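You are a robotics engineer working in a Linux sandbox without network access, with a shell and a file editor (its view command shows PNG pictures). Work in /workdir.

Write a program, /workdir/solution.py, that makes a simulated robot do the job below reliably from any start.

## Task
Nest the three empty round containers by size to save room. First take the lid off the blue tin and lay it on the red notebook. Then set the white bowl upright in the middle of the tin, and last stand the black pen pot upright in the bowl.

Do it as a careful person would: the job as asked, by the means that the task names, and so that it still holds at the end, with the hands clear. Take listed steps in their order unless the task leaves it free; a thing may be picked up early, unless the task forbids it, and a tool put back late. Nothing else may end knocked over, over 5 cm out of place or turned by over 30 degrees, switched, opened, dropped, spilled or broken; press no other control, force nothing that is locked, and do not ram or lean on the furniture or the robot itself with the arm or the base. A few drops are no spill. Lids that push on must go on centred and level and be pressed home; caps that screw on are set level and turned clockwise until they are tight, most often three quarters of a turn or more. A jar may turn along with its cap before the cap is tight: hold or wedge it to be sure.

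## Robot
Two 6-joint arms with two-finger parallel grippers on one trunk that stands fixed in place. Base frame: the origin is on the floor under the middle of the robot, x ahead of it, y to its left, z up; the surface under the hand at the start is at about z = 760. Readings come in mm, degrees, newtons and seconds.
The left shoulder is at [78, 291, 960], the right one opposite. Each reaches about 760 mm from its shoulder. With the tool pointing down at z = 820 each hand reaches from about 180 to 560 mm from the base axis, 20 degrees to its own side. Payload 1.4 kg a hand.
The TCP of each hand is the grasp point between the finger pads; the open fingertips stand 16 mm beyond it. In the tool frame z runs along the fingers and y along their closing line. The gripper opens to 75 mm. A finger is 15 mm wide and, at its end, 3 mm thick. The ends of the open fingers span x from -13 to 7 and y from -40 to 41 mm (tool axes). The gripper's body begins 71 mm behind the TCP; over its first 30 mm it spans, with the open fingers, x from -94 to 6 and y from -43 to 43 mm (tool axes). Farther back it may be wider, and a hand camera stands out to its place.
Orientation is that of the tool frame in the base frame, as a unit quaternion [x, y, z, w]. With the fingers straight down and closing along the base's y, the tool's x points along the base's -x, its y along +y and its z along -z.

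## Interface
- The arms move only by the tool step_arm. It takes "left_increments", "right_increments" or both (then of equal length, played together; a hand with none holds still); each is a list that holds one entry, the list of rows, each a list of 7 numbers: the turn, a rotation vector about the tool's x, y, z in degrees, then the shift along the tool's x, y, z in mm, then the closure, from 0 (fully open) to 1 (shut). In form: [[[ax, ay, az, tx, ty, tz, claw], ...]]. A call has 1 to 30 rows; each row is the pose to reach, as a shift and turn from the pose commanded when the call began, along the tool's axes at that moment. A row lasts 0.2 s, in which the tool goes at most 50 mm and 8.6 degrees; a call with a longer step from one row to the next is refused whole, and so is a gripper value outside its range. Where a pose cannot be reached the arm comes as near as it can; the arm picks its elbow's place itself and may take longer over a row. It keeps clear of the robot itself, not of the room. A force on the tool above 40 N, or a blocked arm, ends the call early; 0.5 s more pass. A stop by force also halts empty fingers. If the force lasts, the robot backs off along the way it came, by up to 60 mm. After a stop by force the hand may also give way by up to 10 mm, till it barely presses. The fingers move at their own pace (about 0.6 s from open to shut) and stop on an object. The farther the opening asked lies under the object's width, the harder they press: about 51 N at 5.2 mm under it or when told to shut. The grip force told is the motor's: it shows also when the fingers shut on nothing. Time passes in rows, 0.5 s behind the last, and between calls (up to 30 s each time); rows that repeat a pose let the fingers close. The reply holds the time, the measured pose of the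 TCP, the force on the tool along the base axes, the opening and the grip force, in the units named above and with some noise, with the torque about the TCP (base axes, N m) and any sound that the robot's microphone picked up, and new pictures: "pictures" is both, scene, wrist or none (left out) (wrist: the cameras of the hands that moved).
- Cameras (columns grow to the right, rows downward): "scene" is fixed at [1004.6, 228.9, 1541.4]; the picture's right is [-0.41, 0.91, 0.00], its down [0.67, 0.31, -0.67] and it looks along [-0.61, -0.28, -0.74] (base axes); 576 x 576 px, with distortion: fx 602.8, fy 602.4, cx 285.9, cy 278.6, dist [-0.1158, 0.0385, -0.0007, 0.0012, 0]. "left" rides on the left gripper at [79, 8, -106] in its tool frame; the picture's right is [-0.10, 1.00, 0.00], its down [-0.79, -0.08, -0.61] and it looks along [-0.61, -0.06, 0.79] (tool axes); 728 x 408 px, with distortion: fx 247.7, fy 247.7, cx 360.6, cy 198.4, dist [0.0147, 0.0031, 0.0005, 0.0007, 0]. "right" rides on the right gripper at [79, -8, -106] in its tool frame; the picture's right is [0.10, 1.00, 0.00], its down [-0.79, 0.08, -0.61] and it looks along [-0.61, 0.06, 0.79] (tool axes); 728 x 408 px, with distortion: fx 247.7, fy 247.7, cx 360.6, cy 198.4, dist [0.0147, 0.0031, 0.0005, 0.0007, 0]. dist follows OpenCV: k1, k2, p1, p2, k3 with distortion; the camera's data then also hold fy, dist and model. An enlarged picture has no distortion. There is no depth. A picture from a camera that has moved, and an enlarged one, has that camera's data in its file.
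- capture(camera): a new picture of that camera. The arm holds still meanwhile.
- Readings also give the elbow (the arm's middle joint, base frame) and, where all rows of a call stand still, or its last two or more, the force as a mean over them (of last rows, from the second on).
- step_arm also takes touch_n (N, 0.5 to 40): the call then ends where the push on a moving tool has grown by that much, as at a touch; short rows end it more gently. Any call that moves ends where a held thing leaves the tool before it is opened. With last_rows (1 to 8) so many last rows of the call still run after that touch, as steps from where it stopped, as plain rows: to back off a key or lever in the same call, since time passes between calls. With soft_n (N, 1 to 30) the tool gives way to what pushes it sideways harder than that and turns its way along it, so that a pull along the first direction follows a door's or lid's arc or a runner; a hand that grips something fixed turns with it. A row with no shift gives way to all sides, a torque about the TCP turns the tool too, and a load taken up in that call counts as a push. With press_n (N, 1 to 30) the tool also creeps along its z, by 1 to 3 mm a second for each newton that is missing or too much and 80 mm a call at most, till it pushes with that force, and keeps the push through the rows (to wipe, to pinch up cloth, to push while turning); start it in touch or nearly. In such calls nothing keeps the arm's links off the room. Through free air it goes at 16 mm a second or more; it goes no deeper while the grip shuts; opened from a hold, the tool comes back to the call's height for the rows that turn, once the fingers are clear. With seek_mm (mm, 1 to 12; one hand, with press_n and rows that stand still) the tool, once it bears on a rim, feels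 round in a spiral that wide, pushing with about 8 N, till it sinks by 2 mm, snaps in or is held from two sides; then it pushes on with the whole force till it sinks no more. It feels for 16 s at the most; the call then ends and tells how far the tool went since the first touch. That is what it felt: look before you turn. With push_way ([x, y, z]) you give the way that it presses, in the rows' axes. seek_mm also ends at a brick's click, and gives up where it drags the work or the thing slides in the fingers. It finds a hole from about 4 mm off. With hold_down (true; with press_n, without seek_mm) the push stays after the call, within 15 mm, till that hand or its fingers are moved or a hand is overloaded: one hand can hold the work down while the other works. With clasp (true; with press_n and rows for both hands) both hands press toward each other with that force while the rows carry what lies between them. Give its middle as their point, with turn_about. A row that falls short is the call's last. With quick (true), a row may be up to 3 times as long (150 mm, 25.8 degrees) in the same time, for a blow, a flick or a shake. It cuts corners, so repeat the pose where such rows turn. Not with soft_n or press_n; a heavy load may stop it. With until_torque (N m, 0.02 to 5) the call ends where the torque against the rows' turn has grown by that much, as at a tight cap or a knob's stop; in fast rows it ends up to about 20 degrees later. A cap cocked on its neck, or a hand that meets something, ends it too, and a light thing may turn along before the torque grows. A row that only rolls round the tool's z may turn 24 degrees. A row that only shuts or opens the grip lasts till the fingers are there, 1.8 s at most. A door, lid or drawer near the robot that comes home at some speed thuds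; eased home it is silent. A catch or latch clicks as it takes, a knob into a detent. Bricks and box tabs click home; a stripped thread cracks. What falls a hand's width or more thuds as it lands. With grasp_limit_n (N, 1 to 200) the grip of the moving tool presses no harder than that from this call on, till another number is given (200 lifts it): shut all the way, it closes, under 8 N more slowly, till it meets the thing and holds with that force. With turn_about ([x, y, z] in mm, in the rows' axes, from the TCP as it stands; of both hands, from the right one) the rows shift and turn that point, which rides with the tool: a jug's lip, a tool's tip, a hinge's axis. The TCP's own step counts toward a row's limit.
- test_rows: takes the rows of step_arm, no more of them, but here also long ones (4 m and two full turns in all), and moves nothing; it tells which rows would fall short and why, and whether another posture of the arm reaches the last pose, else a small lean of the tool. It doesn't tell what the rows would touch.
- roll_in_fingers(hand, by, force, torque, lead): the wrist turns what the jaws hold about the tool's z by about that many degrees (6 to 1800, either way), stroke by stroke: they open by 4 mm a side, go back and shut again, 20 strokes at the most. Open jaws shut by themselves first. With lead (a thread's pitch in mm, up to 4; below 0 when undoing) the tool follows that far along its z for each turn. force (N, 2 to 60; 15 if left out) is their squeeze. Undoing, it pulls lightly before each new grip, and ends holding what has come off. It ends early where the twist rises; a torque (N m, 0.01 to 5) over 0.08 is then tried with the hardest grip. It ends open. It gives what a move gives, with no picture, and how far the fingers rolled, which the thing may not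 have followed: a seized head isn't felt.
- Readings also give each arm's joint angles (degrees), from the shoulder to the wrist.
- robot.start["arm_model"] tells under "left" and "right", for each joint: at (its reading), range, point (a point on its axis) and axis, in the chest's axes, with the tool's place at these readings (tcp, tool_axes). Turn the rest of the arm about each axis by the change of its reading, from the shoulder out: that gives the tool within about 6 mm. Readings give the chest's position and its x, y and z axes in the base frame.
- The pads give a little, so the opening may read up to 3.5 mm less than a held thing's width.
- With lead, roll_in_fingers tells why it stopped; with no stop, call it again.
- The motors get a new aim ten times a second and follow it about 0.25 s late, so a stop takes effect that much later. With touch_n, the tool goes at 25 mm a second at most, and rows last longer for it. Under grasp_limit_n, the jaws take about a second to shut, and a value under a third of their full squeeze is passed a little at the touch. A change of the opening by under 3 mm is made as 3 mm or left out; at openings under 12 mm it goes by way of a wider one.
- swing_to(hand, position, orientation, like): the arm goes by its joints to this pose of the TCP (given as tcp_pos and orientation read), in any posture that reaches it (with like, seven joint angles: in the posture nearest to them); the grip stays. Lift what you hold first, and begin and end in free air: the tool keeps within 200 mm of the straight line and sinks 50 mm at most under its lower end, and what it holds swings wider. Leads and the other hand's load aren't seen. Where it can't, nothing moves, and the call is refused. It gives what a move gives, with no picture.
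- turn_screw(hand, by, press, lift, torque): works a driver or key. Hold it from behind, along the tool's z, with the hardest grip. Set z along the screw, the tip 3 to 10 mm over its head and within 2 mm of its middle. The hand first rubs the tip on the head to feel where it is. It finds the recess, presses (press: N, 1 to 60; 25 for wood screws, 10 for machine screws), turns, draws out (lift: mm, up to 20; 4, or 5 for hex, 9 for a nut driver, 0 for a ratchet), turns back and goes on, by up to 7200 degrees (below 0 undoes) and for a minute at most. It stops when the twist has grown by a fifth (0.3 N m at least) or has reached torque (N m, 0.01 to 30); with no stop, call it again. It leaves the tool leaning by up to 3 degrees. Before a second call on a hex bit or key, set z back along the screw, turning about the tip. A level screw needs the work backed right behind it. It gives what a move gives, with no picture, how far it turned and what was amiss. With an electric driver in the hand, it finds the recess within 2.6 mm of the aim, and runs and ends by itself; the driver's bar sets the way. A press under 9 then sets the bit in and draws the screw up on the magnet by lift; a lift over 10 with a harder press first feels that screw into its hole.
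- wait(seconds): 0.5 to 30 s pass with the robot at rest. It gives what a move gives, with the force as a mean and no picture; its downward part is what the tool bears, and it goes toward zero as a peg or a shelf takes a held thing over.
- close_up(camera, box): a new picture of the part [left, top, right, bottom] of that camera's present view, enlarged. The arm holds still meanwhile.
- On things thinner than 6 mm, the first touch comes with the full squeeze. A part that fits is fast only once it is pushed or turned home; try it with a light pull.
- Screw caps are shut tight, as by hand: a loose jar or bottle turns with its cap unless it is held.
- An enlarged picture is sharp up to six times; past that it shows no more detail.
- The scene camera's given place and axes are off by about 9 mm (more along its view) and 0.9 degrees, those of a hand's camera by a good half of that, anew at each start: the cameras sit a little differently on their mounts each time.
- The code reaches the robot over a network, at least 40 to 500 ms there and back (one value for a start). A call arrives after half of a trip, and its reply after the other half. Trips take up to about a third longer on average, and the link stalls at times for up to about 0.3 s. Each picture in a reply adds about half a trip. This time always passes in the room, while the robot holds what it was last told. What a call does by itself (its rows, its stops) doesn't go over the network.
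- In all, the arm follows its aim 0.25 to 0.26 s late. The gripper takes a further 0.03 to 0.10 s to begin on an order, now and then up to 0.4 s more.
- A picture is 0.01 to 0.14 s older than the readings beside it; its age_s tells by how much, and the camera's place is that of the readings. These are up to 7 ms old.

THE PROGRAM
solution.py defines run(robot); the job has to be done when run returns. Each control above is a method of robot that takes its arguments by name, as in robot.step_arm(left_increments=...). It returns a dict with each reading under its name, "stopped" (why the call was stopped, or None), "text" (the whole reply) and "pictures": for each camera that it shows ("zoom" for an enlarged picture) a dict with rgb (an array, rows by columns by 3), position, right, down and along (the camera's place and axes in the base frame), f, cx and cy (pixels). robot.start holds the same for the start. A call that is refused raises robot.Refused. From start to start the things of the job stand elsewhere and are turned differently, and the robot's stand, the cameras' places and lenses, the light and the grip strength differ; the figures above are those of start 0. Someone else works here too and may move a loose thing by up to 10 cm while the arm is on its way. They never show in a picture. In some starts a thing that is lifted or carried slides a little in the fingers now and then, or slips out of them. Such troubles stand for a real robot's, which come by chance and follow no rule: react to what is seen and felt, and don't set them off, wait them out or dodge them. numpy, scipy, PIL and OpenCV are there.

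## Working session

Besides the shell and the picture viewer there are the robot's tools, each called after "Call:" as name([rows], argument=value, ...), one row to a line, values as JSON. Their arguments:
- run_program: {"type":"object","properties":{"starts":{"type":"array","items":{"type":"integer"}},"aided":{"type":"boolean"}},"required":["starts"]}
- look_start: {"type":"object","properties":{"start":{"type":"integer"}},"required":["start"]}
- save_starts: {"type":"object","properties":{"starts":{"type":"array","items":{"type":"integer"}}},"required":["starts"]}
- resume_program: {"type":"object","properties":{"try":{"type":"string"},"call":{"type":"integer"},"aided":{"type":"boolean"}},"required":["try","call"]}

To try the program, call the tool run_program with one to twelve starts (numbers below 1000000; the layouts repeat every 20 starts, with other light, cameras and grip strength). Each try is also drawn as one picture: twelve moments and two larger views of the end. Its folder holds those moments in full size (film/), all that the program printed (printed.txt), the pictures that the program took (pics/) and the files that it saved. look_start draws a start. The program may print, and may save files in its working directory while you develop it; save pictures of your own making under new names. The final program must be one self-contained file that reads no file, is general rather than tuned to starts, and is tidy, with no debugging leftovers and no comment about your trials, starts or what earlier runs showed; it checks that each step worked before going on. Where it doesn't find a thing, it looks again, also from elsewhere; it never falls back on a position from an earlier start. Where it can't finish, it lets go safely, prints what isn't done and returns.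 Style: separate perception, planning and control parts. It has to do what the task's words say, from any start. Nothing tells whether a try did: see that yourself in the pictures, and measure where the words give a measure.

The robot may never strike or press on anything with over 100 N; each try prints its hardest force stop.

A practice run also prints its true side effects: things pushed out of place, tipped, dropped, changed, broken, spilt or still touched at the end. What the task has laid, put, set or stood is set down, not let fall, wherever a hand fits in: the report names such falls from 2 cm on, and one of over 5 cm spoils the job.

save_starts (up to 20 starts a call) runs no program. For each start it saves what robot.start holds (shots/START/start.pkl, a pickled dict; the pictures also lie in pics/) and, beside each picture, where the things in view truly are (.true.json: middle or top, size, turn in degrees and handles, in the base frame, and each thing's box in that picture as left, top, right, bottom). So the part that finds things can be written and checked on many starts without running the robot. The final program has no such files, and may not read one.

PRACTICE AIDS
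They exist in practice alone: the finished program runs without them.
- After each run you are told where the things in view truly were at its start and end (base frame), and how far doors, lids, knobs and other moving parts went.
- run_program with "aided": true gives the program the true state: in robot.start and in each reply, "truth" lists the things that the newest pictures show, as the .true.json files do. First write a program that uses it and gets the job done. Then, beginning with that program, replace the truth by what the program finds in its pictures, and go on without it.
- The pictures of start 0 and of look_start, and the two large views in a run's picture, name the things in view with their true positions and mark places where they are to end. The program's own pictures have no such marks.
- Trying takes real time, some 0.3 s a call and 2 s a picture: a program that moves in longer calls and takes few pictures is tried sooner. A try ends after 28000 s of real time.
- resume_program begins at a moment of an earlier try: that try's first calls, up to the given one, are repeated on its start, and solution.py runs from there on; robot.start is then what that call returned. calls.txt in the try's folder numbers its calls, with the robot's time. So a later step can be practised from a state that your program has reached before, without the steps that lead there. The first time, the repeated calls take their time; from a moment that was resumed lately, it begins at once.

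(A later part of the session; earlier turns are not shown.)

```bash
cd /workdir && cat src/f_job.py
```

```text
class Eyes:
    """Takes the pictures and keeps track of where the things are."""

    STANDING, LOOSE, UNSURE = (8.0, 1.5, 0.5), (9.0, 9.0, 4.0), (14.0, 14.0, 3.5)
    PALM = np.array([(x, y, z) for x in (7.0, -94.0) for y in (-50.0, 50.0) for z in (-65.0, -100.0)])

    def __init__(self, robot, arms):
        self.robot, self.arms = robot, arms
        self.poses, self.mounts = {}, {}
        self.correction, self.levelled = np.eye(4), False
        for arm in arms.values():
            self._calibrate(arm, robot.start["pictures"][arm.hand])

    def _calibrate(self, arm, picture):
        """Learn from the fingertips how the hand's camera sits on its mount."""
        sighting = fit_fingers(View(picture), arm.reading, arm.width)
        if sighting.support > 0.8:
            self.mounts[arm.hand] = inverse(arm.reading) @ sighting.pose

    def wrist(self, arm):
        picture = self.robot.capture(camera=arm.hand)["pictures"][arm.hand]
        if arm.hand not in self.mounts and arm.width > 35.0:
            self._calibrate(arm, picture)
        view = View(picture, arm.pose @ inverse(arm.reading @ self.mounts.get(arm.hand, np.eye(4))))
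        for part in (*both_fingers(np.vstack([FINGER_EDGE, FINGER_BASE]), arm.width), self.PALM):
            view.hide_hull(transform(arm.pose, part), 7)
        view.things = self.poses
        return view

    def _scene_camera(self):
        return View(self.robot.start["pictures"]["scene"], self.correction)

    def scene(self, around=None, border=30.0):
        """The scene camera's view, enlarged around the points if there are any."""
        if around is None:
            picture = self.robot.capture(camera="scene")["pictures"]["scene"]
        else:
            picture = self.robot.close_up(camera="scene", box=self._scene_camera().box(around, border))["pictures"]["zoom"]
        view = View(picture, self.correction)
        for arm in self.arms.values():
            view.hide_balls(*arm_balls(arm.kinematics, arm.pose))
        view.things = self.poses
        return view

    def looks(self, thing):
        """The shape to look for: while the lid is on the tin, the two show one outline."""
        seated = (thing is LID and LID in self.poses and TIN in self.poses
                  and length(place(self.poses[LID]) - place(self.poses[TIN]) - LID_SEAT * Z) < 4.0)
        return SEATED_LID if seated else thing

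    def _note(self, shape, pose, view, leeway=1.0):
        """Keep the pose; what is all but upright on the table is taken to be exactly so."""
        floor = standing_height(shape)
        if self.levelled and abs(place(pose)[2] - floor) < 4.0 * leeway and lean(pose) < 2.0 * leeway:
            sight = shape.middle(pose) - view.origin
            pose = pose_of(view.origin + sight * (floor + shape.rim - view.origin[2]) / sight[2] - shape.rim * Z)
        if shape is SEATED_LID:
            self.poses[TIN] = pose @ pose_of(-LID_SEAT * Z)
        self.poses[LID if shape is SEATED_LID else shape] = pose

    def _level(self):
        """Correct the scene camera's pose by the things that stand on the table."""
        shapes = {self.looks(thing): pose for thing, pose in without(self.poses, TIN, NOTEBOOK).items()}
        self.correction, self.levelled = levelling(self._scene_camera(), shapes), True
        for shape, pose in shapes.items():
            self._note(shape, self.correction @ pose, self._scene_camera())

    def confirm(self, shape, guess, spread, view=None, leeway=1.0):
        """Whether the view, or else an enlarged one of the scene, shows the shape near the guess."""
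        view = view or self.scene(shape.surface(guess))
        sighting = locate(view, shape, guess, spread)
        found = bool(sighting) and has_its_colour(view, shape, sighting.pose)
        if found:
            self._note(shape, sighting.pose, view, leeway)
        return found

    def find_notebook(self, view):
        pose = locate_notebook(view, self.poses.get(NOTEBOOK))
        if pose is not None:
            self.poses[NOTEBOOK] = pose
        return pose is not None

    def find_standing(self, thing, view, in_that_view=False):
        """Whether the thing stands anywhere on the table that the view shows."""
        shapes = [SEATED_LID, LID] if thing is LID and (TIN not in self.poses or self.looks(LID) is SEATED_LID) else [thing]
        return any(self.confirm(shape, guess, self.UNSURE, view, 7.0) if in_that_view else self.confirm(shape, guess, self.UNSURE)
                   for shape in shapes for guess in search_table(view, shape, [pose_of(standing_height(shape) * Z)]))

    def find_tumbled(self, thing):
        """Whether the thing lies or leans in any way near where it was last."""
        middle = thing.middle(self.poses[thing]) * (1.0, 1.0, 0.0)
        view = self.scene(np.array([middle + (TABLE_Z + 45.0) * Z]), 190.0)
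        postures = [moved(posture, 15.0 * Z) for posture in tumbled(thing)]
        guesses = search_table(view, thing, postures, middle, (0.0, 0.0, 0.0), 8)
        sightings = [fit(view, thing, guess, guess, (20.0, 20.0, 10.0), 20.0) for guess in guesses]
        best = max(sightings, key=lambda sighting: sighting.merit, default=None)
        return best is not None and self.confirm(thing, best.pose, self.LOOSE)

    def survey(self, things):
        """Look for the things, first where they were; returns those that the scene camera doesn't show."""
        missing = []
        for thing in things:
            known = thing in self.poses
            if thing is TIN and LID in things and LID not in missing and self.looks(LID) is SEATED_LID:
                continue
            if thing is NOTEBOOK:
                if not self.levelled and LID in self.poses:
                    self._level()
                found = self.find_notebook(self.scene())
            else:
                found = (known and self.confirm(self.looks(thing), self.poses[thing], self.LOOSE)
                         or known and thing is not TIN and self.find_tumbled(thing)
                         or self.find_standing(thing, self.scene()))
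            missing += [] if found else [thing]
        return missing


@dataclass
class Load:
    """A thing in a hand; hold is its pose in the tool frame."""
    thing: Thing
    arm: Arm
    hold: np.ndarray
    tries: int = 0

    @property
    def pose(self):
        return self.arm.pose @ self.hold

    def is_gripped(self):
        low, high = PINCHES[self.thing].widths
        return low <= self.arm.width <= high

    def upright_at(self, position):
        """The tool's pose that has the thing upright at that position."""
        return pose_of(position, aligned(self.pose, Z)[:3, :3]) @ inverse(self.hold)


class Job:
    """Puts each thing in its place in turn, looking before and after every move that matters."""

    ROUNDS = 18
    THINGS = (LID, TIN, BOWL, POT, NOTEBOOK)

    def __init__(self, robot):
        self.planner = Planner(robot.start)
        self.arms = {hand: Arm(robot, self.planner.arms[hand]) for hand in HANDS}
        self.eyes = Eyes(robot, self.arms)
        self.poses, self.ground = self.eyes.poses, []
        self.load = None

    def run(self):
        for _ in range(self.ROUNDS):
            try:
                if self.advance():
                    print("Done: the lid lies on the notebook, the bowl stands in the tin and the pen pot in the bowl.")
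                    return
            except Setback as setback:
                print(f"Setback: {setback}.")
        self.give_up()

    def advance(self):
        """Do the next step, or go on with the one that was cut short; tells whether all is done."""
        if self.load is not None:
            self.load.tries += 1
            self.watch_load()
            self.rise(self.load.arm)
            if self.load.tries > 2 or self.eyes.survey([thing for thing in self.THINGS if thing is not self.load.thing]):
                self.put_aside()
        if self.load is None:
            self.clear_hands()
            self.look_around()
            undone = [thing for thing in SEATS if not is_in_place(thing, self.poses)]
            if not undone:
                return True
            self.pick_up(undone[0], goal_of(undone[0], self.poses))
        self.set_down(goal_of(self.load.thing, self.poses), SEATS[self.load.thing])
        return False

    def give_up(self):
        for action in (self.put_aside, self.clear_hands):
            try:
                action()
            except Setback as setback:
                print(f"Setback: {setback}.")
        for thing, seat in SEATS.items():
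            if thing not in self.poses or seat not in self.poses or not is_in_place(thing, self.poses):
                print(f"Not done: the {thing.name} is not in its place at the {seat.name}.")

    def rise(self, arm):
        if place(arm.pose)[2] < TABLE_Z + 170.0:
            arm.follow(moved(arm.pose, 40.0 * Z), 10.0)

    def travel(self, arm, tool):
        way = self.planner.route(arm.hand, arm.pose, tool, self.poses)
        if way is None:
            raise Setback(f"the {arm.hand} arm finds no way")
        arm.follow(way, 40.0)

    def clear_hands(self):
        for arm in self.arms.values():
            if arm.opening == 0.0:
                arm.set_fingers(35.0)
            if length(place(arm.kinematics.rest()) - place(arm.pose)) > 30.0:
                self.rise(arm)
                self.travel(arm, arm.kinematics.rest())

    def look_around(self):
        """Find every thing, with the hands' cameras where the scene camera fails."""
        missing = self.eyes.survey(self.THINGS)
        for arm in self.arms.values():
            for outlook in arm.kinematics.outlooks():
                if missing:
                    self.travel(arm, outlook)
                    view = self.eyes.wrist(arm)
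                    missing = [thing for thing in missing if not (self.eyes.find_notebook(view) if thing is NOTEBOOK
                                                                  else self.eyes.find_standing(thing, view, True))]
            self.clear_hands()
        if missing:
            raise Setback(f"the {missing[0].name} is not to be seen")
        self.ground += [place(pose) for pose in self.poses.values()]

    def sight(self, arm, thing, spread, within):
        """Find the thing in the hand's camera, and learn from that where the hand truly is."""
        shape, known = self.eyes.looks(thing), self.poses[thing]
        sighting = locate(self.eyes.wrist(arm), shape, known, spread)
        if not sighting or length(shape.middle(sighting.pose) - shape.middle(known)) > within:
            raise Setback(f"the {thing.name} is not where it was")
        arm.learn(shape, inverse(arm.pose) @ sighting.pose, known)

    def pick_up(self, thing, goal):
        pinch, pose = PINCHES[thing], self.poses[thing]
        grasps = self.planner.grasps(thing, self.poses, goal)
        if not grasps:
            raise Setback(f"no hand can take the {thing.name} to its place")
        arm, tool = self.arms[grasps[0].hand], pose @ grasps[0].tool
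        arm.opening = pinch.opening
        self.travel(arm, standing_off(tool, *Planner.LOOK))
        self.sight(arm, thing, Eyes.UNSURE, 45.0)
        arm.settle(standing_off(tool, *Planner.NEAR), 20.0, 2.5)
        self.sight(arm, thing, (4.0, 4.0, 1.5), 12.0)
        arm.settle(tool, 8.0, 2.0)
        self.sight(arm, thing, (3.0, 3.0, 1.2), 9.0)
        arm.settle(tool, 5.0, 1.5)
        arm.set_fingers(0.0)
        load = Load(thing, arm, inverse(arm.pose) @ pose)
        if not load.is_gripped():
            raise Setback(f"the fingers missed the {thing.name}")
        self.load = load
        arm.settle(moved(arm.pose, 25.0 * Z), 8.0, 5.0)
        self.watch_load()

    def watch_load(self, seat=None):
        """Measure how the thing sits in the hand and where it is, and where its seat is."""
        load, arm, thing = self.load, self.load.arm, self.load.thing
        self.poses[thing] = load.pose
        if not load.is_gripped():
            self.load = None
            raise Setback(f"the {thing.name} is no longer in the hand")
        tool, wrist = arm.pose, self.eyes.wrist(arm)
        close = locate(wrist, thing, load.pose, (4.0, 4.0, 5.0))
        if close:
            load.hold = inverse(tool) @ close.pose
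        around = [thing.surface(load.pose)] + ([seat.surface(self.poses[seat])] if seat in (TIN, BOWL) else [])
        scene = self.eyes.scene(np.vstack(around))
        far = locate(scene, thing, load.pose, (7.0, 7.0, 3.0))
        if far:
            arm.learn(thing, load.hold, far.pose)
        elif not close:
            raise Setback(f"the {thing.name} is not to be seen in the hand")
        self.poses[thing] = load.pose
        if seat is None:
            return
        if not (self.eyes.find_notebook(self.eyes.scene()) if seat is NOTEBOOK
                else self.eyes.confirm(seat, self.poses[seat], Eyes.STANDING, scene)):
            raise Setback(f"the {seat.name} is not where it was")

    def set_down(self, goal, seat=None):
        """Carry the load to the goal, which follows its seat, and lower it in stages."""
        load, arm, thing = self.load, self.load.arm, self.load.thing
        way = self.planner.carry(arm.hand, thing, load.hold, arm.pose, goal, self.poses)
        if way is None:
            raise Setback(f"the {thing.name} can't be carried to its place")
        arm.follow(way, 25.0)
        for height in (25.0, 8.0, -1.5):
            self.watch_load(seat)
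            before, goal = goal, goal if seat is None else goal_of(thing, self.poses)
            if length(place(goal) - place(before)) > 20.0:
                raise Setback(f"the {seat.name} has moved")
            over = load.upright_at((*place(goal)[:2], place(load.pose)[2]))
            if length(place(over) - place(arm.pose)) > 3.0:
                arm.settle(over, 8.0, 2.0)
            if height > 0:
                arm.settle(load.upright_at(place(goal) + height * Z), 10.0, 1.5)
            else:
                arm.follow(load.upright_at(place(goal) + height * Z), 3.0, learn=False)
        self.watch_load()
        if length(place(load.pose) - place(goal)) > (20.0 if thing is LID or seat is None else 8.0):
            raise Setback(f"the {thing.name} did not come to its place")
        self.load = None
        arm.set_fingers(PINCHES[thing].release)

    def put_aside(self):
        """Set the load down on the nearest free part of the table that the hand can reach."""
        load = self.load
        if load is not None:
            for spot in spare_spots(load.thing, self.poses, self.ground):
                if self.planner.carry(load.arm.hand, load.thing, load.hold, load.arm.pose, spot, self.poses) is not None:
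                    return self.set_down(spot)
            raise Setback(f"there is no place for the {load.thing.name}")


def run(robot):
    Job(robot).run()
```

```bash
cd /workdir && cat src/b_perc.py
```

```text
# ======================================================================================
# Perception
# ======================================================================================

class View:
    """A picture, its camera (moved by the correction) and what is known to stand in its way."""

    def __init__(self, picture, correction=np.eye(4)):
        self.axes = np.array([picture[name] for name in ("right", "down", "along")], float) @ correction[:3, :3].T
        self.origin = transform(correction, np.array([picture["position"]], float))[0]
        self.focal = np.array([picture["f"], picture.get("fy", picture["f"])], float)
        self.centre = np.array([picture["cx"], picture["cy"]], float)
        self.distortion = np.asarray(picture.get("dist", np.zeros(5)), float)
        self.rgb = np.asarray(picture["rgb"])[..., :3].astype(np.float32)
        self.lab = cv2.cvtColor(self.rgb / 255.0, cv2.COLOR_RGB2Lab) * np.float32([1.0, 1.5, 1.5])
        self.size = np.array(self.rgb.shape[1::-1])
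        self.free = np.zeros(self.rgb.shape[:2], np.uint8)
        self.free[3:-3, 3:-3] = 1
        self.things = {}

    def flat(self, points):
        local = (points - self.origin) @ self.axes.T
        return np.clip(local[..., :2] / np.maximum(local[..., 2:], 1.0), -3.0, 3.0)

    def project(self, points):
        x, y = np.moveaxis(self.flat(points), -1, 0)
        k1, k2, p1, p2, k3 = self.distortion
        square = x * x + y * y
        gain = 1 + square * (k1 + square * (k2 + square * k3))
        bent = np.stack([x * gain + 2 * p1 * x * y + p2 * (square + 2 * x * x),
                         y * gain + p1 * (square + 2 * y * y) + 2 * p2 * x * y], -1)
        return bent * self.focal + self.centre

    def scale(self, points):
        """Pixels to the millimetre at those points."""
        return self.focal[0] / np.maximum((points - self.origin) @ self.axes[2], 1.0)

    def cells(self, points):
        """The rows and columns at which the points appear, kept within the picture."""
        column, row = np.moveaxis(np.clip(np.rint(self.project(points)), 0, self.size - 1).astype(int), -1, 0)
        return row, column

    def sample(self, pixels):
        pixels = pixels.astype(np.float32)
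        return cv2.remap(self.lab, pixels[..., 0], pixels[..., 1], cv2.INTER_LINEAR, borderMode=cv2.BORDER_REPLICATE)

    def hide_hull(self, points, border):
        hull = cv2.convexHull(np.rint(self.project(points)).astype(np.int32))
        cv2.fillConvexPoly(self.free, hull, 0)
        cv2.polylines(self.free, [hull], True, 0, border)

    def hide_balls(self, centres, radii):
        for pixel, radius in zip(self.project(centres), radii * self.scale(centres)):
            cv2.circle(self.free, (int(pixel[0]), int(pixel[1])), int(min(radius, 2000)), 0, -1)

    def behind(self, points, profile, pose, skip, thickness):
        """Which points a round wall hides, leaving out the first skip mm of each line of sight."""
        sights = self.origin - points
        reaches = np.minimum(np.arange(skip, 240.0, 2 * thickness), length(sights)[:, None])
        local = transform(inverse(pose), points[:, None] + unit(sights)[:, None] * reaches[..., None])
        section = np.stack([length(local[..., :2]), local[..., 2]], -1)
        hidden = np.zeros(len(points), bool)
        for first, last in zip(np.array(profile[:-1], float), np.array(profile[1:], float)):
            share = np.clip((section - first) @ (last - first) / length(last - first) ** 2, 0.0, 1.0)
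            hidden |= (length(section - first - share[..., None] * (last - first)) < thickness).any(1)
        return hidden

    def sees(self, points, on=None):
        """Which points, on that thing, neither the robot nor another thing hides."""
        seen = self.free[self.cells(points)] > 0
        for thing, pose in self.things.items():
            if thing is not NOTEBOOK and (on is None or thing.name != on.name):
                sights = unit(self.origin - points)
                close = seen & (length(np.cross(thing.middle(pose) - points, sights)) < 115.0)
                seen[close] = ~self.behind(points[close], thing.wall, pose, 5.0, 2.5)
        return seen

    def box(self, points, border):
        """The part of the picture, in its own proportions, that holds the points."""
        pixels = np.clip(self.project(points), 0, self.size - 1)
        low, high = pixels.min(0), pixels.max(0)
        share = ((high - low + 2 * border * self.scale(points.mean(0))) / self.size).max()
        half = np.clip(share, 1 / 6, 1.0) * (self.size - 1) / 2
        middle = np.clip((low + high) / 2, half, self.size - 1 - half)
        return [int(round(value)) for value in (*(middle - half), *(middle + half))]


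@dataclass
class Edges:
    """A thing's edges as one view shows them, cut into short stretches of nine points each."""
    points: np.ndarray
    normals: np.ndarray
    outer: np.ndarray

    def __getitem__(self, chosen):
        return Edges(self.points[chosen], self.normals[chosen], self.outer[chosen])

    def __len__(self):
        return len(self.points)

    @property
    def middles(self):
        return self.points[:, 4]


def solid_outline(profile, pose, view):
    points = transform(pose, revolve(profile, 120).reshape(-1, 3))
    hull = cv2.convexHull(view.flat(points).astype(np.float32) * 1000, returnPoints=False)[:, 0]
    return points[np.r_[hull, hull[0]]]


def ring_outlines(section, pose, view):
    """The two closed curves along which lines of sight graze a ring."""
    section, eye = np.asarray(section), transform(inverse(pose), view.origin[None])[0]
    points = revolve(section, 120)
    sights = section - np.c_[unit(points[:, 0, :2]) @ eye[:2], np.full(len(points), eye[2])][:, None]
    mean = sights.mean(1, keepdims=True)
    angles = np.arctan2(mean[..., 0] * sights[..., 1] - mean[..., 1] * sights[..., 0], np.sum(mean * sights, -1))
    around = np.r_[np.arange(len(points)), 0]
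    return [transform(pose, points[around, pick[around]]) for pick in (angles.argmax(1), angles.argmin(1))]


def tube_flanks(radius, low, high, pose, view):
    eye = transform(inverse(pose), view.origin[None])[0]
    if length(eye[:2]) < 1.5 * radius:
        return []
    angles = np.arctan2(eye[1], eye[0]) + np.array([-1, 1]) * np.arccos(radius / length(eye[:2]))
    return [transform(pose, np.array([(radius * np.cos(angle), radius * np.sin(angle), z) for z in (low, high)]))
            for angle in angles]


def stretches(curve, view, stretch):
    """Cut a curve into stretches of about so many pixels; the normals point outward."""
    run = np.r_[0.0, np.cumsum(length(np.diff(view.project(curve), axis=0)) + 1e-6)]
    count = int(np.clip(run[-1] / stretch + 0.5, 6 if len(curve) > 2 else 1, 110))
    at = (np.arange(count * 9) + 0.5) / (count * 9) * run[-1]
    points = np.stack([np.interp(at, run, column) for column in curve.T], -1)
    pixels = view.project(points)
    normals = unit(ndimage.uniform_filter1d(np.gradient(pixels, axis=0), 3, axis=0))[:, ::-1] * (1, -1)
    normals *= 1.0 if np.sum(normals * (pixels - pixels.mean(0))) >= 0 else -1.0
    return points.reshape(count, 9, 3), normals.reshape(count, 9, 2)


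def edges_of(thing, pose, view, stretch=16.0):
    curves = [solid_outline(profile, pose, view) for profile in thing.solids]
    for section in thing.rings:
        curves += ring_outlines(section, pose, view)[bool(thing.solids):]
    for tube in thing.tubes:
        curves += tube_flanks(*tube, pose, view)
    curves += [transform(pose, line[index:index + 2]) for line in thing.lines for index in range(len(line) - 1)]
    points, normals = zip(*(stretches(curve, view, stretch) for curve in curves))
    outer = np.arange(sum(map(len, points))) < len(points[0]) * bool(thing.solids)
    edges = Edges(np.vstack(points), np.vstack(normals), outer)
    for section in thing.rings:
        (inner, low), (outside, high) = np.min(section, 0), np.max(section, 0)
        wall = [((inner + outside) / 2, z) for z in (low, high)]
        edges = edges[~view.behind(edges.middles, wall, pose, 12.0, 1.2)]
    return edges


INWARD_CHANGE = {"white": np.array([1.0, 0.0, 0.0]), "blue": np.array([0.0, 0.0, -1.0]), "grey": np.zeros(3)}


def edge_strength(view, edges, colour, reach, blur):
    """For each stretch, how much of an edge there is at each offset along its normal."""
    step = max(0.5, blur / 2)
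    offsets = step * np.arange(-np.ceil((reach + 3 * blur) / step), np.ceil((reach + 3 * blur) / step) + 1)
    pixels = view.project(edges.points)[..., None, :] + edges.normals[..., None, :] * offsets[:, None]
    strips = view.sample(pixels.reshape(-1, len(offsets), 2)).reshape(*pixels.shape[:3], 3).mean(1)
    change = -2.5 * blur / step * ndimage.gaussian_filter1d(strips, blur / step, axis=1, order=1, mode="nearest")
    expected = INWARD_CHANGE[colour]
    agrees = np.where(edges.outer[:, None] & expected.any(), 0.55 + 0.45 * np.tanh(4 * unit(change) @ expected), 1.0)
    return offsets, np.log1p(length(change) * agrees ** 2 / 2.0)


def nudged(thing, pose, change):
    """The pose shifted, and turned about the middle of the thing's rim, by six numbers."""
    return moved(pose @ pose_of(thing.rim * Z) @ turn(change[3:]) @ pose_of(-thing.rim * Z), change[:3])


def edge_motion(view, edges, thing, pose):
    """How far, in pixels along its normal, each stretch moves with each of the six numbers."""
    here = view.project(edges.middles)
    steps = [nudged(thing, pose, 0.1 * step) @ inverse(pose) for step in np.eye(6)]
    return np.stack([10 * np.sum((view.project(transform(step, edges.middles)) - here) * edges.normals[:, 4], -1)
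                     for step in steps], -1)


def best_change(offsets, strength, motion, stiffness, drift, reach):
    """The change that lays most stretches on edges: a narrowing random search."""
    random = np.random.default_rng(0)
    rows = np.arange(len(motion))
    shape = np.linalg.cholesky(np.linalg.inv(motion.T @ motion / len(motion) / (reach / 4) ** 2 + stiffness))
    mean = best = np.zeros(motion.shape[1])
    for _ in range(6):
        trials = np.vstack([best, mean + random.standard_normal((400, len(mean))) @ shape.T])
        at = np.clip((trials @ motion.T - offsets[0]) / (offsets[1] - offsets[0]), 0, len(offsets) - 1.001)
        index = at.astype(int)
        found = strength[rows, index] * (1 - at + index) + strength[rows, index + 1] * (at - index)
        away = trials + drift
        order = np.argsort(0.01 * np.sum(away @ stiffness * away, -1) - found.mean(1))
        best, elite = trials[order[0]], trials[order[:30]]
        mean = (elite.mean(0) + best) / 2
        shape = np.linalg.cholesky(np.cov(elite.T) + 0.05 * shape @ shape.T)
    return best


def nearest_peaks(offsets, strength, reach):
    """For each stretch the offset of its strongest edge nearby, and whether that edge stands out."""
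    peak = (strength[:, 1:-1] >= strength[:, :-2]) & (strength[:, 1:-1] > strength[:, 2:])
    peak &= np.abs(offsets[1:-1]) <= reach
    index = np.argmax(np.where(peak, strength[:, 1:-1], 0.0), 1) + 1
    before, top, after = (strength[np.arange(len(index)), index + step] for step in (-1, 0, 1))
    between = (after - before) / np.maximum(4 * top - 2 * (before + after), 1e-6)
    return offsets[index] + (offsets[1] - offsets[0]) * between, peak.any(1) & (top > np.median(strength, 1) + 0.3)


@dataclass
class Sighting:
    """A fitted pose, the share of its edges in view and how well the picture bears them out."""
    pose: np.ndarray
    seen: float = 0.0
    support: float = 0.0
    score: float = 0.0

    def __bool__(self):
        return bool(self.seen > 0.25 and self.support > 0.55 and self.score > 0.4)

    @property
    def merit(self):
        return bool(self), self.score * np.sqrt(self.seen)


def fit(view, thing, pose, expected, spread, reach=12.0):
    """Lay the thing's edges on those of the picture, starting from pose, within reach pixels.

    spread tells how far it may lie from expected: mm sideways, mm in height and degrees.
    """
    stiffness = np.diag(1.0 / np.repeat(spread, (2, 1, 3)) ** 2)
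    for window, blur in ((reach, reach / 6), (reach / 2, reach / 10), (4.0, 1.0), (3.0, 1.0)):
        every = edges_of(thing, pose, view)
        edges = every[view.sees(every.middles, thing) & view.free[view.cells(every.points)].all(1)]
        if len(edges) < 10:
            return Sighting(pose)
        offsets, strength = edge_strength(view, edges, thing.colour, max(window, 8.0), max(blur, 1.0))
        motion = edge_motion(view, edges, thing, pose)
        drift = np.r_[thing.middle(pose) - thing.middle(expected), turn_vector(inverse(expected) @ pose)]
        before, pose = pose, nudged(thing, pose, best_change(offsets, strength, motion, stiffness, drift, window))
    found, clear = nearest_peaks(offsets, strength, 2.0)
    weights = clear.astype(float)
    for _ in range(4):
        change = np.linalg.solve((motion.T * weights) @ motion + stiffness, (motion.T * weights) @ found - stiffness @ drift)
        weights = clear / (1 + ((found - motion @ change) / 0.7) ** 2)
    return Sighting(nudged(thing, before, change), len(edges) / len(every),
                    np.mean(clear & (np.abs(found - motion @ change) < 1.3)),
                    np.mean(strength[:, len(offsets) // 2] - strength.mean(1)))


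class EdgeMap:
    """Edge strength by direction, made tolerant, for trying a thing at many places at once."""

    DIRECTIONS = 12

    def __init__(self, view, tolerance):
        self.view, blur = view, max(0.7, tolerance / 2.5)
        smooth = cv2.GaussianBlur(view.lab, (0, 0), blur)
        across, down = (cv2.Sobel(smooth, cv2.CV_32F, *order, scale=blur / 8) for order in ((1, 0), (0, 1)))
        squares = [cv2.transform(a * b, np.ones((1, 3))) for a, b in ((across, across), (across, down), (down, down))]
        maps = np.array([np.log1p(np.sqrt(np.abs(cv2.transform(cv2.merge(squares), np.array([[c * c, 2 * c * s, s * s]])))))
                         for c, s in revolve([(1.0, 0.0)], 2 * self.DIRECTIONS)[:self.DIRECTIONS, 0, :2]])
        maps = np.clip(maps - np.roll(maps, self.DIRECTIONS // 2, 0), 0.0, 0.7)
        maps = [cv2.GaussianBlur(layer, (0, 0), 0.6 * tolerance) for layer in maps]
        around = (int(7 * tolerance) * 2 + 1,) * 2
        self.maps = np.array([(layer - 0.7 * cv2.blur(layer, around)) * view.free for layer in maps])

    def scores(self, thing, pose, shifts):
        """How well the thing's edges meet the picture's at each shift of the pose."""
        edges = edges_of(thing, pose, self.view, 8.0)
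        edges = edges[:: len(edges) // 120 + 1]
        angles = np.arctan2(edges.normals[:, 4, 1], edges.normals[:, 4, 0])
        layers = np.rint(angles / np.pi * self.DIRECTIONS).astype(int) % self.DIRECTIONS
        return self.maps[(layers, *self.view.cells(edges.middles + shifts[:, None]))].mean(1)


def grid(half_widths, steps):
    axes = [step * np.arange(-np.ceil(half / step), np.ceil(half / step) + 1)
            for half, step in zip(half_widths, np.broadcast_to(steps, 3))]
    return np.stack(np.meshgrid(*axes, indexing="ij"), -1).reshape(-1, 3)


def best_apart(points, scores, count, apart):
    """The indices of the best scores whose points lie apart from each other."""
    scores, chosen = scores.copy(), []
    while len(chosen) < count and np.isfinite(scores).any():
        chosen.append(int(np.argmax(scores)))
        scores[length(points - points[chosen[-1]]) < apart] = -np.inf
    return chosen


def locate(view, thing, expected, spread, tries=3):
    """Search for the thing within about three spreads of where it is expected."""
    widths, sight = np.repeat(spread[:2], (2, 1)), thing.middle(expected) - view.origin
    scale = view.scale(thing.middle(expected))
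    step = max(widths.max() / 5.0, 2.5 / scale)
    across = unit(np.cross(sight, view.axes[1]))
    frame = np.array([across, np.cross(unit(sight), across), unit(sight)])
    steps = step * np.array([1.0, 1.0, max(1.0, length(sight) / max(thing.wall)[0] / 1.5)])
    if widths.min() < widths.max() / 2:
        frame, steps = np.eye(3), np.array([step, step, 2 * step])
    shifts = grid(2.5 * length(frame * widths), steps) @ frame
    shifts = shifts[length(shifts / widths) < 3.0]
    scores = EdgeMap(view, step * scale).scores(thing, expected, shifts)
    starts = [shifts[index] for index in best_apart(shifts @ frame.T / steps, scores, tries, 2.5)]
    return max((fit(view, thing, moved(expected, shift), expected, spread, max(8.0, 2.5 * step * scale))
                for shift in starts + [np.zeros(3)]), key=lambda sighting: sighting.merit)


TABLE_MIDDLE, TABLE_REACH = np.array([540.0, 0.0, 0.0]), (420.0, 720.0, 0.0)


def has_its_colour(view, thing, pose):
    """Whether enough, or little enough, of the thing is blue: that tells its round look-alikes apart."""
    patch = np.zeros_like(view.free)
    cv2.fillConvexPoly(patch, cv2.convexHull(np.c_[view.cells(thing.surface(pose))[::-1]].astype(np.int32)), 1)
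    blue = view.lab[(patch & view.free) > 0][:, 2] < -21.0
    share = blue.sum() / max(len(blue), 1)
    return share > (0.08 if thing is TIN else 0.25) if thing.colour == "blue" else share < 0.4


def tumbled(thing):
    """Postures from upright to lying, with the lowest point at the height of the table."""
    tilts = [np.eye(4)] + [turn(Z, heading) @ turn(X, tilt) for tilt in np.arange(15.0, 91.0, 15.0)
                           for heading in np.linspace(0, 360, int(20 * np.sin(np.radians(tilt))) + 2, endpoint=False)]
    return [moved(pose, (*-thing.middle(pose)[:2], TABLE_Z - thing.surface(pose)[:, 2].min())) for pose in tilts]


def search_table(view, thing, postures, middle=TABLE_MIDDLE, reach=TABLE_REACH, count=3):
    """Poses that the picture may show: the postures, shifted over that part of the table."""
    edge_map = EdgeMap(view, max(2.0, 3.0 * view.scale(middle + TABLE_Z * Z)))
    tile, poses, scores = grid((60.0, 60.0, 0.0), 4.0), [], []
    for posture in postures:
        for centre in grid(reach, 120.0) + middle:
            pose = moved(posture, centre)
            if view.free[view.cells(thing.middle(pose) + tile)].any():
                tile_scores = edge_map.scores(thing, pose, tile)
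                for index in best_apart(tile, tile_scores, 2, 30.0):
                    poses.append(moved(pose, tile[index]))
                    scores.append(tile_scores[index])
    poses = np.reshape(poses, (-1, 4, 4))
    best = best_apart(np.c_[thing.middle(poses), 80.0 * poses[:, :3, 2]], np.array(scores), 4 * count, 25.0)
    return [pose for pose in poses[best] if has_its_colour(view, thing, pose)][:count]


def locate_notebook(view, expected=None):
    """The pose of the middle of the notebook's cover, from a map of what is red at its height."""
    cell = 4.0
    middle, reach = (TABLE_MIDDLE, TABLE_REACH) if expected is None else (place(expected), (260.0, 260.0, 0.0))
    points = grid(reach, cell) + (*middle[:2], NOTEBOOK_TOP)
    shape = (2 * int(np.ceil(reach[0] / cell)) + 1, -1)
    redness = np.clip((view.lab[view.cells(points)][:, 1] - np.median(view.lab[..., 1]) - 17.0) / 5.0, -1.0, 1.0)
    redness = (redness * view.sees(points)).reshape(shape).astype(np.float32)
    offsets = grid((150.0, 150.0, 0.0), cell)
    headings = turn(Z, np.arange(0.0, 180.0, 4.0))
    scores = []
    for heading in headings:
        inside = (NOTEBOOK_SIZE / 2 - np.abs(offsets @ heading[:3, :2])).min(1)
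        kernel = np.clip(inside / cell + 0.5, 0.0, 1.0).reshape(int(np.sqrt(len(offsets))), -1)
        scores.append(cv2.filter2D(redness, -1, kernel / kernel.sum(), borderType=cv2.BORDER_CONSTANT).ravel())
    scores = np.array(scores)
    if expected is not None:
        scores -= 0.02 * (1.0 - np.exp(-length(points - place(expected)) / 25.0))
    heading, index = np.unravel_index(np.argmax(scores), scores.shape)
    return moved(headings[heading], points[index]) if scores[heading, index] > 0.12 else None


def fit_fingers(view, tool, opening):
    """Where the picture shows the tool, going by the outline of its fingertips."""
    fingers = Thing("fingers", ((opening / 2, 0.0),), lines=both_fingers(FINGER_EDGE, opening))
    return locate(view, fingers, tool, (5.0, 5.0, 0.4))


def levelling(view, standing):
    """The likeliest correction of a camera that makes the things stand upright on the table."""
    along = view.axes[2]
    doubt = np.zeros((6, 6))
    doubt[:3, :3], doubt[3:, 3:] = 5.0 ** 2 * np.eye(3) + 12.0 ** 2 * np.outer(along, along), 0.6 ** 2 * np.eye(3)
    rows, misses = [], []
    for thing, pose in standing.items():
        lever = np.radians(np.cross(thing.middle(pose) - view.origin, Z))
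        tilt = np.degrees(np.cross(pose[:3, 2], Z))
        rows += [np.r_[Z, lever] / 1.5, np.r_[0, 0, 0, X] / 0.6, np.r_[0, 0, 0, Y] / 0.6]
        misses += [(standing_height(thing) + thing.rim - thing.middle(pose)[2]) / 1.5, tilt[0] / 0.6, tilt[1] / 0.6]
    rows = np.array(rows)
    change = np.linalg.solve(rows.T @ rows + inverse(doubt), rows.T @ misses)
    return pose_of(view.origin + change[:3]) @ turn(change[3:]) @ pose_of(-view.origin)
```

```bash
cd /workdir && cat src/c_kin.py src/d_plan.py
```

```text
# ======================================================================================
# Planning
# ======================================================================================

class Kinematics:
    """One arm: base yaw, three pitch joints, wrist yaw and wrist roll.

    error is what the readings miss, as far as it is known: six joint angles and a shift.
    """

    SHOULDER, UPPER_ARM, FOREARM, WRIST = 20.0, 264.0, (245.0, 0.0, 60.0), 74.0
    TOOL = (166.35, 0.0, -44.0)
    LOW = np.array([-140.0, -86.0, 22.0, -87.0, -87.0, -117.0])
    HIGH = np.array([140.0, 116.0, 173.0, 87.0, 87.0, 117.0])
    DOUBT = np.diag([0.6, 0.9, 0.9, 2.0, 2.0, 1.5, 7.0, 7.0, 3.0]) ** 2

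    def __init__(self, hand, start):
        self.hand = hand
        axis_x, axis_y, _ = start["arm_model"][hand]["point"][0]
        self.base = np.asarray(start["chest position"], float) + (axis_x, axis_y, 0.0)
        self.error = np.zeros(9)

    def frames(self, joints):
        """The frames of the elbow, the forearm's end, the wrist's centre and the tool."""
        q = np.moveaxis(np.asarray(joints, float) + self.error[:6], -1, 0)
        shoulder = pose_of(self.base + self.error[6:]) @ turn(Z, q[0]) @ pose_of(self.SHOULDER * X) @ turn(Y, q[1])
        elbow = shoulder @ pose_of(self.UPPER_ARM * Z) @ turn(Y, q[2] - 90.0)
        forearm = elbow @ pose_of(self.FOREARM) @ turn(Y, q[3])
        wrist = forearm @ pose_of(self.WRIST * X) @ turn(Z, q[4])
        return elbow, forearm, wrist, wrist @ turn(X, q[5]) @ pose_of(self.TOOL) @ turn(Y, 90.0)

    def pose(self, joints):
        return self.frames(joints)[-1]

    def joints(self, pose):
        """The elbow-up solution; a pose out of reach gives a straight elbow, below its limit."""
        centre = place(pose) - self.TOOL[0] * pose[..., :3, 2] + self.TOOL[2] * pose[..., :3, 0]
        x, y, z = np.moveaxis(centre - self.base - self.error[6:], -1, 0)
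        yaw = np.arctan2(y, x)
        local = turn(Z, -np.degrees(yaw)) @ pose
        along, across = local[..., :3, 2], local[..., :3, 1]
        swing = np.arcsin(np.clip(along[..., 1], -1.0, 1.0))
        pitch = np.arctan2(-along[..., 2], along[..., 0])
        level = np.stack([-np.sin(swing) * np.cos(pitch), np.cos(swing),
                          np.sin(swing) * np.sin(pitch)], -1)
        roll = np.arctan2(np.sum(np.cross(level, across) * along, -1), np.sum(level * across, -1))
        out = np.hypot(x, y) - self.SHOULDER - self.WRIST * np.cos(pitch)
        up = z + self.WRIST * np.sin(pitch)
        upper, lower = self.UPPER_ARM, length(self.FOREARM)
        bend = np.arccos(np.clip((out ** 2 + up ** 2 - upper ** 2 - lower ** 2) / (2 * upper * lower), -1, 1))
        shoulder = np.arctan2(out, up) - np.arctan2(lower * np.sin(bend), upper + lower * np.cos(bend))
        elbow = bend + np.arctan2(self.FOREARM[2], self.FOREARM[0])
        angles = np.stack([yaw, shoulder, elbow, pitch - shoulder - elbow + np.pi / 2, swing, roll], -1)
        return np.degrees(angles) - self.error[:6]

    def slack(self, pose):
        """How many degrees the tightest joint stays off its limit."""
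        joints = self.joints(pose)
        stretch = joints[..., 2] + self.error[2] - self.LOW[2]
        return np.minimum(np.minimum(joints - self.LOW, self.HIGH - joints).min(-1), stretch)

    def rest(self):
        """A high, folded pose to the arm's own side."""
        return self.pose([np.sign(self.base[1]) * 35.0, 3.0, 92.0, 78.0, 0.0, 0.0])


    def outlooks(self):
        """High poses from which the hand's camera sees much of the table."""
        return self.pose([(np.sign(self.base[1]) * yaw, 32.0, 62.0, 80.0, 0.0, 0.0) for yaw in (5.0, -25.0)])

    def learn(self, joints, thing, relative, pose):
        """Change the error so that a thing, posed so relative to the tool, gets its known pose."""
        def miss(error):
            self.error = error
            here = self.pose(joints) @ relative
            return np.r_[thing.middle(here) - thing.middle(pose), np.degrees(here[:3, 2] - pose[:3, 2])]

        error = self.error
        for _ in range(2):
            missing = miss(error)
            slopes = np.stack([10 * (miss(error + 0.1 * step) - missing) for step in np.eye(9)], -1)
            noise = np.diag(np.repeat([0.3, 0.5], 3) ** 2)
            error = error - self.DOUBT @ slopes.T @ np.linalg.solve(slopes @ self.DOUBT @ slopes.T + noise, missing)
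        self.error = error

FINGER_OUTLINE = np.array([(7.0, -70.0), (7.0, 16.0), (-6.0, 16.0), (-50.0, -36.0)])
FINGER_BALLS = np.array([(x, side * y, z, radius) for side in (-1, 1) for x, y, z, radius in (
    (0, 18, 9, 9), (-8, 20, -14, 16), (-14, 26, -45, 22), (-45, 26, -52, 20), (-76, 28, -67, 19))], float)
BODY_BALLS = np.array([(-17, -22, -82, 26), (-17, 22, -82, 26), (-71, -22, -82, 26), (-71, 22, -82, 26),
                       (-44, 0, -115, 38), (-44, 0, -160, 40),
                       (10, 0, -122, 12), (35, 0, -121, 12), (60, 0, -120, 14), (86, 0, -115, 24)], float)
TOOL_BALLS = np.vstack([FINGER_BALLS, BODY_BALLS])
FINGERS_DOWN = turn(Y, 180.0)


def carried_balls(thing, hold):
    """Small balls, in the tool frame, over the surface of a held thing."""
    points = thing.surface(hold)
    return np.c_[points, np.full(len(points), 3.0)]


def arm_balls(kinematics, tool):
    """Balls, in the base frame, that cover an arm from its elbow to its fingertips."""
    elbow, forearm, wrist, _ = kinematics.frames(kinematics.joints(tool))
    links = [place(elbow) + share * (place(forearm) - place(elbow)) for share in np.linspace(0, 1, 7)]
    links += [place(wrist), place(wrist) + 55.0 * wrist[..., :3, 2]]
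    centres = np.concatenate([transform(tool, TOOL_BALLS[:, :3]), np.stack(links, -2)], -2)
    return centres, np.r_[TOOL_BALLS[:, 3], np.full(len(links), 45.0)]


class Obstacles:
    """The table, the robot's own stand and the things, each as a footprint with a top."""

    PLATE_FRONT, PLATE_SIDE, PLATE_TOP = 186.0, 432.0, 877.0
    COLUMNS = [(60.0, y, 55.0, 1400.0) for y in (-300.0, 0.0, 300.0)]

    def __init__(self, poses):
        discs = list(self.COLUMNS)
        for thing, pose in poses.items():
            points = thing.surface(pose)
            middle = (points[:, :2].min(0) + points[:, :2].max(0)) / 2
            discs.append((*middle, length(points[:, :2] - middle).max(), points[:, 2].max()))
        self.discs = np.array(discs)
        self.tops = np.r_[self.discs[:, 3], self.PLATE_TOP, TABLE_Z]

    def gaps(self, points):
        """The level distances from the points to each footprint; the table's comes last."""
        discs = np.maximum(length(points[..., None, :2] - self.discs[:, :2]) - self.discs[:, 2], 0.0)
        plate = np.hypot(np.maximum(points[..., 0] - self.PLATE_FRONT, 0.0),
                         np.maximum(np.abs(points[..., 1]) - self.PLATE_SIDE, 0.0))[..., None]
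        return np.concatenate([discs, plate, np.zeros_like(plate)], -1)

    def clearance(self, tools, balls):
        points = transform(tools, balls[:, :3])
        above = np.maximum(points[..., 2:] - self.tops, 0.0)
        return (np.hypot(self.gaps(points), above) - balls[:, 3:]).min((-1, -2))

    def lift(self, tools, balls, margin):
        """How far each tool pose has to rise for the balls to pass with that margin."""
        points = transform(tools, balls[:, :3])
        margins = np.r_[np.full(len(self.discs), margin), margin / 3, margin]
        room = (balls[:, 3:] + margins) ** 2 - self.gaps(points) ** 2
        rise = self.tops + np.sqrt(np.maximum(room, 0.0)) - points[..., 2:]
        return np.where(room > 0, rise, 0.0).max((-1, -2)).clip(0.0)


@dataclass(frozen=True)
class Pinch:
    """Where a thing is taken: its wall or knob goes between the finger pads."""
    radius: float
    height: float
    flare: float
    depth: float
    flat_depth: float
    opening: float
    release: float
    widths: tuple
    tilts: tuple

    def tool(self, side, tilt):
        """The tool's pose in the thing's frame; tilt leans it about the closing line."""
        leaning = turn(Y, -tilt) @ FINGERS_DOWN
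        steps = np.linspace(0, 1, 100)[:, None, None]
        edge = (FINGER_OUTLINE[:-1] + steps * np.diff(FINGER_OUTLINE, axis=0)).reshape(-1, 2)
        ahead, _, up = transform(leaning, np.insert(edge, 1, 0.0, axis=1)).T
        depth = self.depth + (self.flat_depth - self.depth) * (tilt / 70.0) ** 2
        level = up.min() + depth
        span = ahead[up <= level]
        return (pose_of((0.0, side * self.radius, self.height)) @ turn(X, -side * self.flare)
                @ pose_of((-(span.min() + span.max()) / 2, 0.0, -level)) @ leaning)


PINCHES = {
    LID: Pinch(0.0, 30.5, 0.0, 10.0, 10.0, opening=50.0, release=42.0, widths=(15.0, 24.0),
               tilts=(0, 8, 15, 22, 30, 40, 50, 60)),
    BOWL: Pinch(73.0, 67.0, 16.0, 18.0, 17.0, opening=45.0, release=22.0, widths=(1.0, 14.0),
                tilts=(-20, -10, 0, 10, 20, 30, 37, 44, 51, 58, 65)),
    POT: Pinch(39.5, 96.5, 0.0, 20.0, 14.0, opening=40.0, release=26.0, widths=(0.0, 14.0),
               tilts=(-30, -15, 0, 10, 20, 30, 35, 40, 45, 50, 55, 60, 64, 68, 72, 76)),
}
SEATS = {LID: NOTEBOOK, BOWL: TIN, POT: BOWL}


def goal_of(thing, poses):
    """Where the thing belongs, given where its seat is."""
    seat = poses[SEATS[thing]]
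    if thing is LID:
        return pose_of(np.maximum(place(seat), (Obstacles.PLATE_FRONT + 102.0, -np.inf, NOTEBOOK_TOP)))
    return pose_of(place(seat @ pose_of((TIN_FLOOR if thing is BOWL else BOWL_FLOOR) * Z)))


def is_in_place(thing, poses):
    offset = place(poses[thing]) - place(goal_of(thing, poses))
    return length(offset[:2]) < (30.0 if thing is LID else 9.0) and abs(offset[2]) < 7.0 and lean(poses[thing]) < 6.0


def without(poses, *things):
    return {thing: pose for thing, pose in poses.items() if thing not in things}


def apart_from(poses, pose):
    """The things other than those that stand at that pose, or under it."""
    return {thing: other for thing, other in poses.items() if length((place(other) - place(pose))[:2]) > 45.0}


def spare_spots(thing, poses, ground):
    """Free places on the table, among the points known to be on it, the nearest first."""
    hull = cv2.convexHull(np.float32(ground)[:, :2].copy())
    points = grid(TABLE_REACH, 25.0) + TABLE_MIDDLE + TABLE_Z * Z
    points = points[[cv2.pointPolygonTest(hull, (float(x), float(y)), True) > -15.0 for x, y, _ in points]]
    gaps = Obstacles(without(poses, thing)).gaps(points)[:, :-1].min(1)
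    points = points[gaps > max(thing.wall)[0] + 25.0]
    return pose_of(points[np.argsort(length(points - place(poses[thing])))])


def standing_off(tool, up, back):
    return moved(tool, up * Z - back * tool[..., :3, 2])


@dataclass(frozen=True)
class Grasp:
    hand: str
    tool: np.ndarray
    cost: float


class Planner:
    """Chooses hands, grasps and ways from the poses of the things."""

    HEADINGS = turn(Z, np.arange(0.0, 360.0, 7.5))
    LOOK, NEAR = (50.0, 75.0), (36.0, 4.0)
    MARGIN = 22.0

    def __init__(self, start):
        self.arms = {hand: Kinematics(hand, start) for hand in HANDS}
        self.eye = np.asarray(start["pictures"]["scene"]["position"], float)

    def _strain(self, hand, tools, stations, thing, pose, poses):
        """The cost of working on a thing at that pose from these tool poses; infinite where it can't be done."""
        arm = self.arms[hand]
        slack = arm.slack(np.stack([tools] + [standing_off(tools, *station) for station in stations])).min(0)
        clear = np.minimum(Obstacles(apart_from(poses, pose)).clearance(tools, FINGER_BALLS),
                           Obstacles(poses).clearance(tools, BODY_BALLS))
        touches = Obstacles(without(poses, thing)).clearance(tools, FINGER_BALLS) < 0.0
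        joints = arm.joints(tools)
        cost = (6.0 * np.exp(-np.maximum(slack, 0.0) / 6.0) + 6.0 * np.exp(-np.maximum(clear, 0.0) / 10.0)
                + (joints[..., 4] / 70.0) ** 2 + 0.3 * (joints[..., 5] / 100.0) ** 2)
        return np.where((slack > 0.5) & (clear > 3.0) & ~touches, cost, np.inf)

    def _hidden(self, hand, tools, points):
        """The share of the points that the arm would hide from the scene camera."""
        centres, radii = arm_balls(self.arms[hand], tools)
        offsets = centres - self.eye
        along = offsets @ unit(points - self.eye).T
        return (np.sum(offsets ** 2, -1)[..., None] - along ** 2 < radii[:, None] ** 2).any(-2).mean(-1)

    def _setting_down(self, hand, thing, tool, goal, poses):
        """The tool's poses with the thing at the goal, one for each heading, and their costs."""
        tools, others = goal @ self.HEADINGS @ tool, without(poses, thing)
        entry = Obstacles(others).lift(goal, carried_balls(thing, np.eye(4)), self.MARGIN)
        cost = self._strain(hand, tools, [(max(entry, 45.0), 0.0)], thing, goal, others)
        rim = transform(goal, revolve([max(thing.wall)], 16)[:, 0])
        return tools, cost + 5.0 * self._hidden(hand, tools, rim) ** 2

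    def grasps(self, thing, poses, goal):
        """Grasps that also serve for setting the thing down at the goal, the best first."""
        pinch, found = PINCHES[thing], []
        for hand, arm in self.arms.items():
            for side in (-1, 1) if pinch.radius else (1,):
                for tilt in pinch.tilts:
                    tool = pinch.tool(side, tilt)
                    picks = poses[thing] @ self.HEADINGS @ tool
                    picking = self._strain(hand, picks, [(45.0, 0.0), self.LOOK], thing, poses[thing], poses)
                    if not np.isfinite(picking).any():
                        continue
                    spots, setting = self._setting_down(hand, thing, tool, goal, poses)
                    travel = arm.joints(picks)[:, None, 3:] - arm.joints(spots)[None, :, 3:]
                    cost = picking + (setting + (length(travel) / 100.0) ** 2).min(1)
                    best = int(np.argmin(cost))
                    if np.isfinite(cost[best]):
                        found.append(Grasp(hand, self.HEADINGS[best] @ tool, cost[best] + (tilt / 30.0) ** 2))
        return sorted(found, key=lambda grasp: grasp.cost)

    def carry(self, hand, thing, hold, tool, goal, poses):
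        """The way that takes a held thing from that tool pose to over the goal, or None."""
        arm = self.arms[hand]
        spots, cost = self._setting_down(hand, thing, inverse(hold), goal, poses)
        cost = cost + (length((arm.joints(spots) - arm.joints(tool))[:, 3:]) / 100.0) ** 2
        for index in np.argsort(cost)[:min(6, np.isfinite(cost).sum())]:
            way = self.route(hand, tool, spots[index], without(poses, thing), carried_balls(thing, hold))
            if way is not None:
                return way
        return None

    def route(self, hand, first, last, poses, load=None):
        """Tool poses from first to last, as high as it takes to pass over what is in the way."""
        arm, obstacles = self.arms[hand], Obstacles(poses)
        balls = TOOL_BALLS if load is None else np.vstack([TOOL_BALLS, load])
        shares = np.linspace(0.0, 1.0, 41)
        straight = blend(first, last, shares)
        across = unit(np.cross(Z, place(last) - place(first)))
        arch = np.sin(np.pi * shares)[:, None] * across
        ways = [(moved(straight, bow * arch), abs(bow) / 5.0) for bow in (0, -50, 50, -100, 100)]
        start, end = arm.joints(first), arm.joints(last)
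        ways.append((arm.pose(start + shares[:, None] * (end - start)), -10.0 if load is None else 60.0))
        least = min(arm.slack(first), arm.slack(last), 1.0) - 1.0
        best, best_cost = None, np.inf
        for way, cost in ways:
            lift = obstacles.lift(way, balls, self.MARGIN)
            run = np.r_[0.0, np.cumsum(np.maximum(length(np.diff(place(way), axis=0)), 2.0))]
            lift = (lift - 0.8 * np.maximum(np.abs(run[:, None] - run) - 15.0, 0.0)).max(1).clip(0.0)
            way = np.concatenate([first[None], moved(way, lift[:, None] * Z)])
            jump = np.abs(np.diff(arm.joints(way[1:]), axis=0)).max()
            if arm.slack(way).min() >= least and jump < 25.0 and lift.max() < 250.0 and cost + lift.mean() < best_cost:
                best, best_cost = way, cost + lift.mean()
        return best
```

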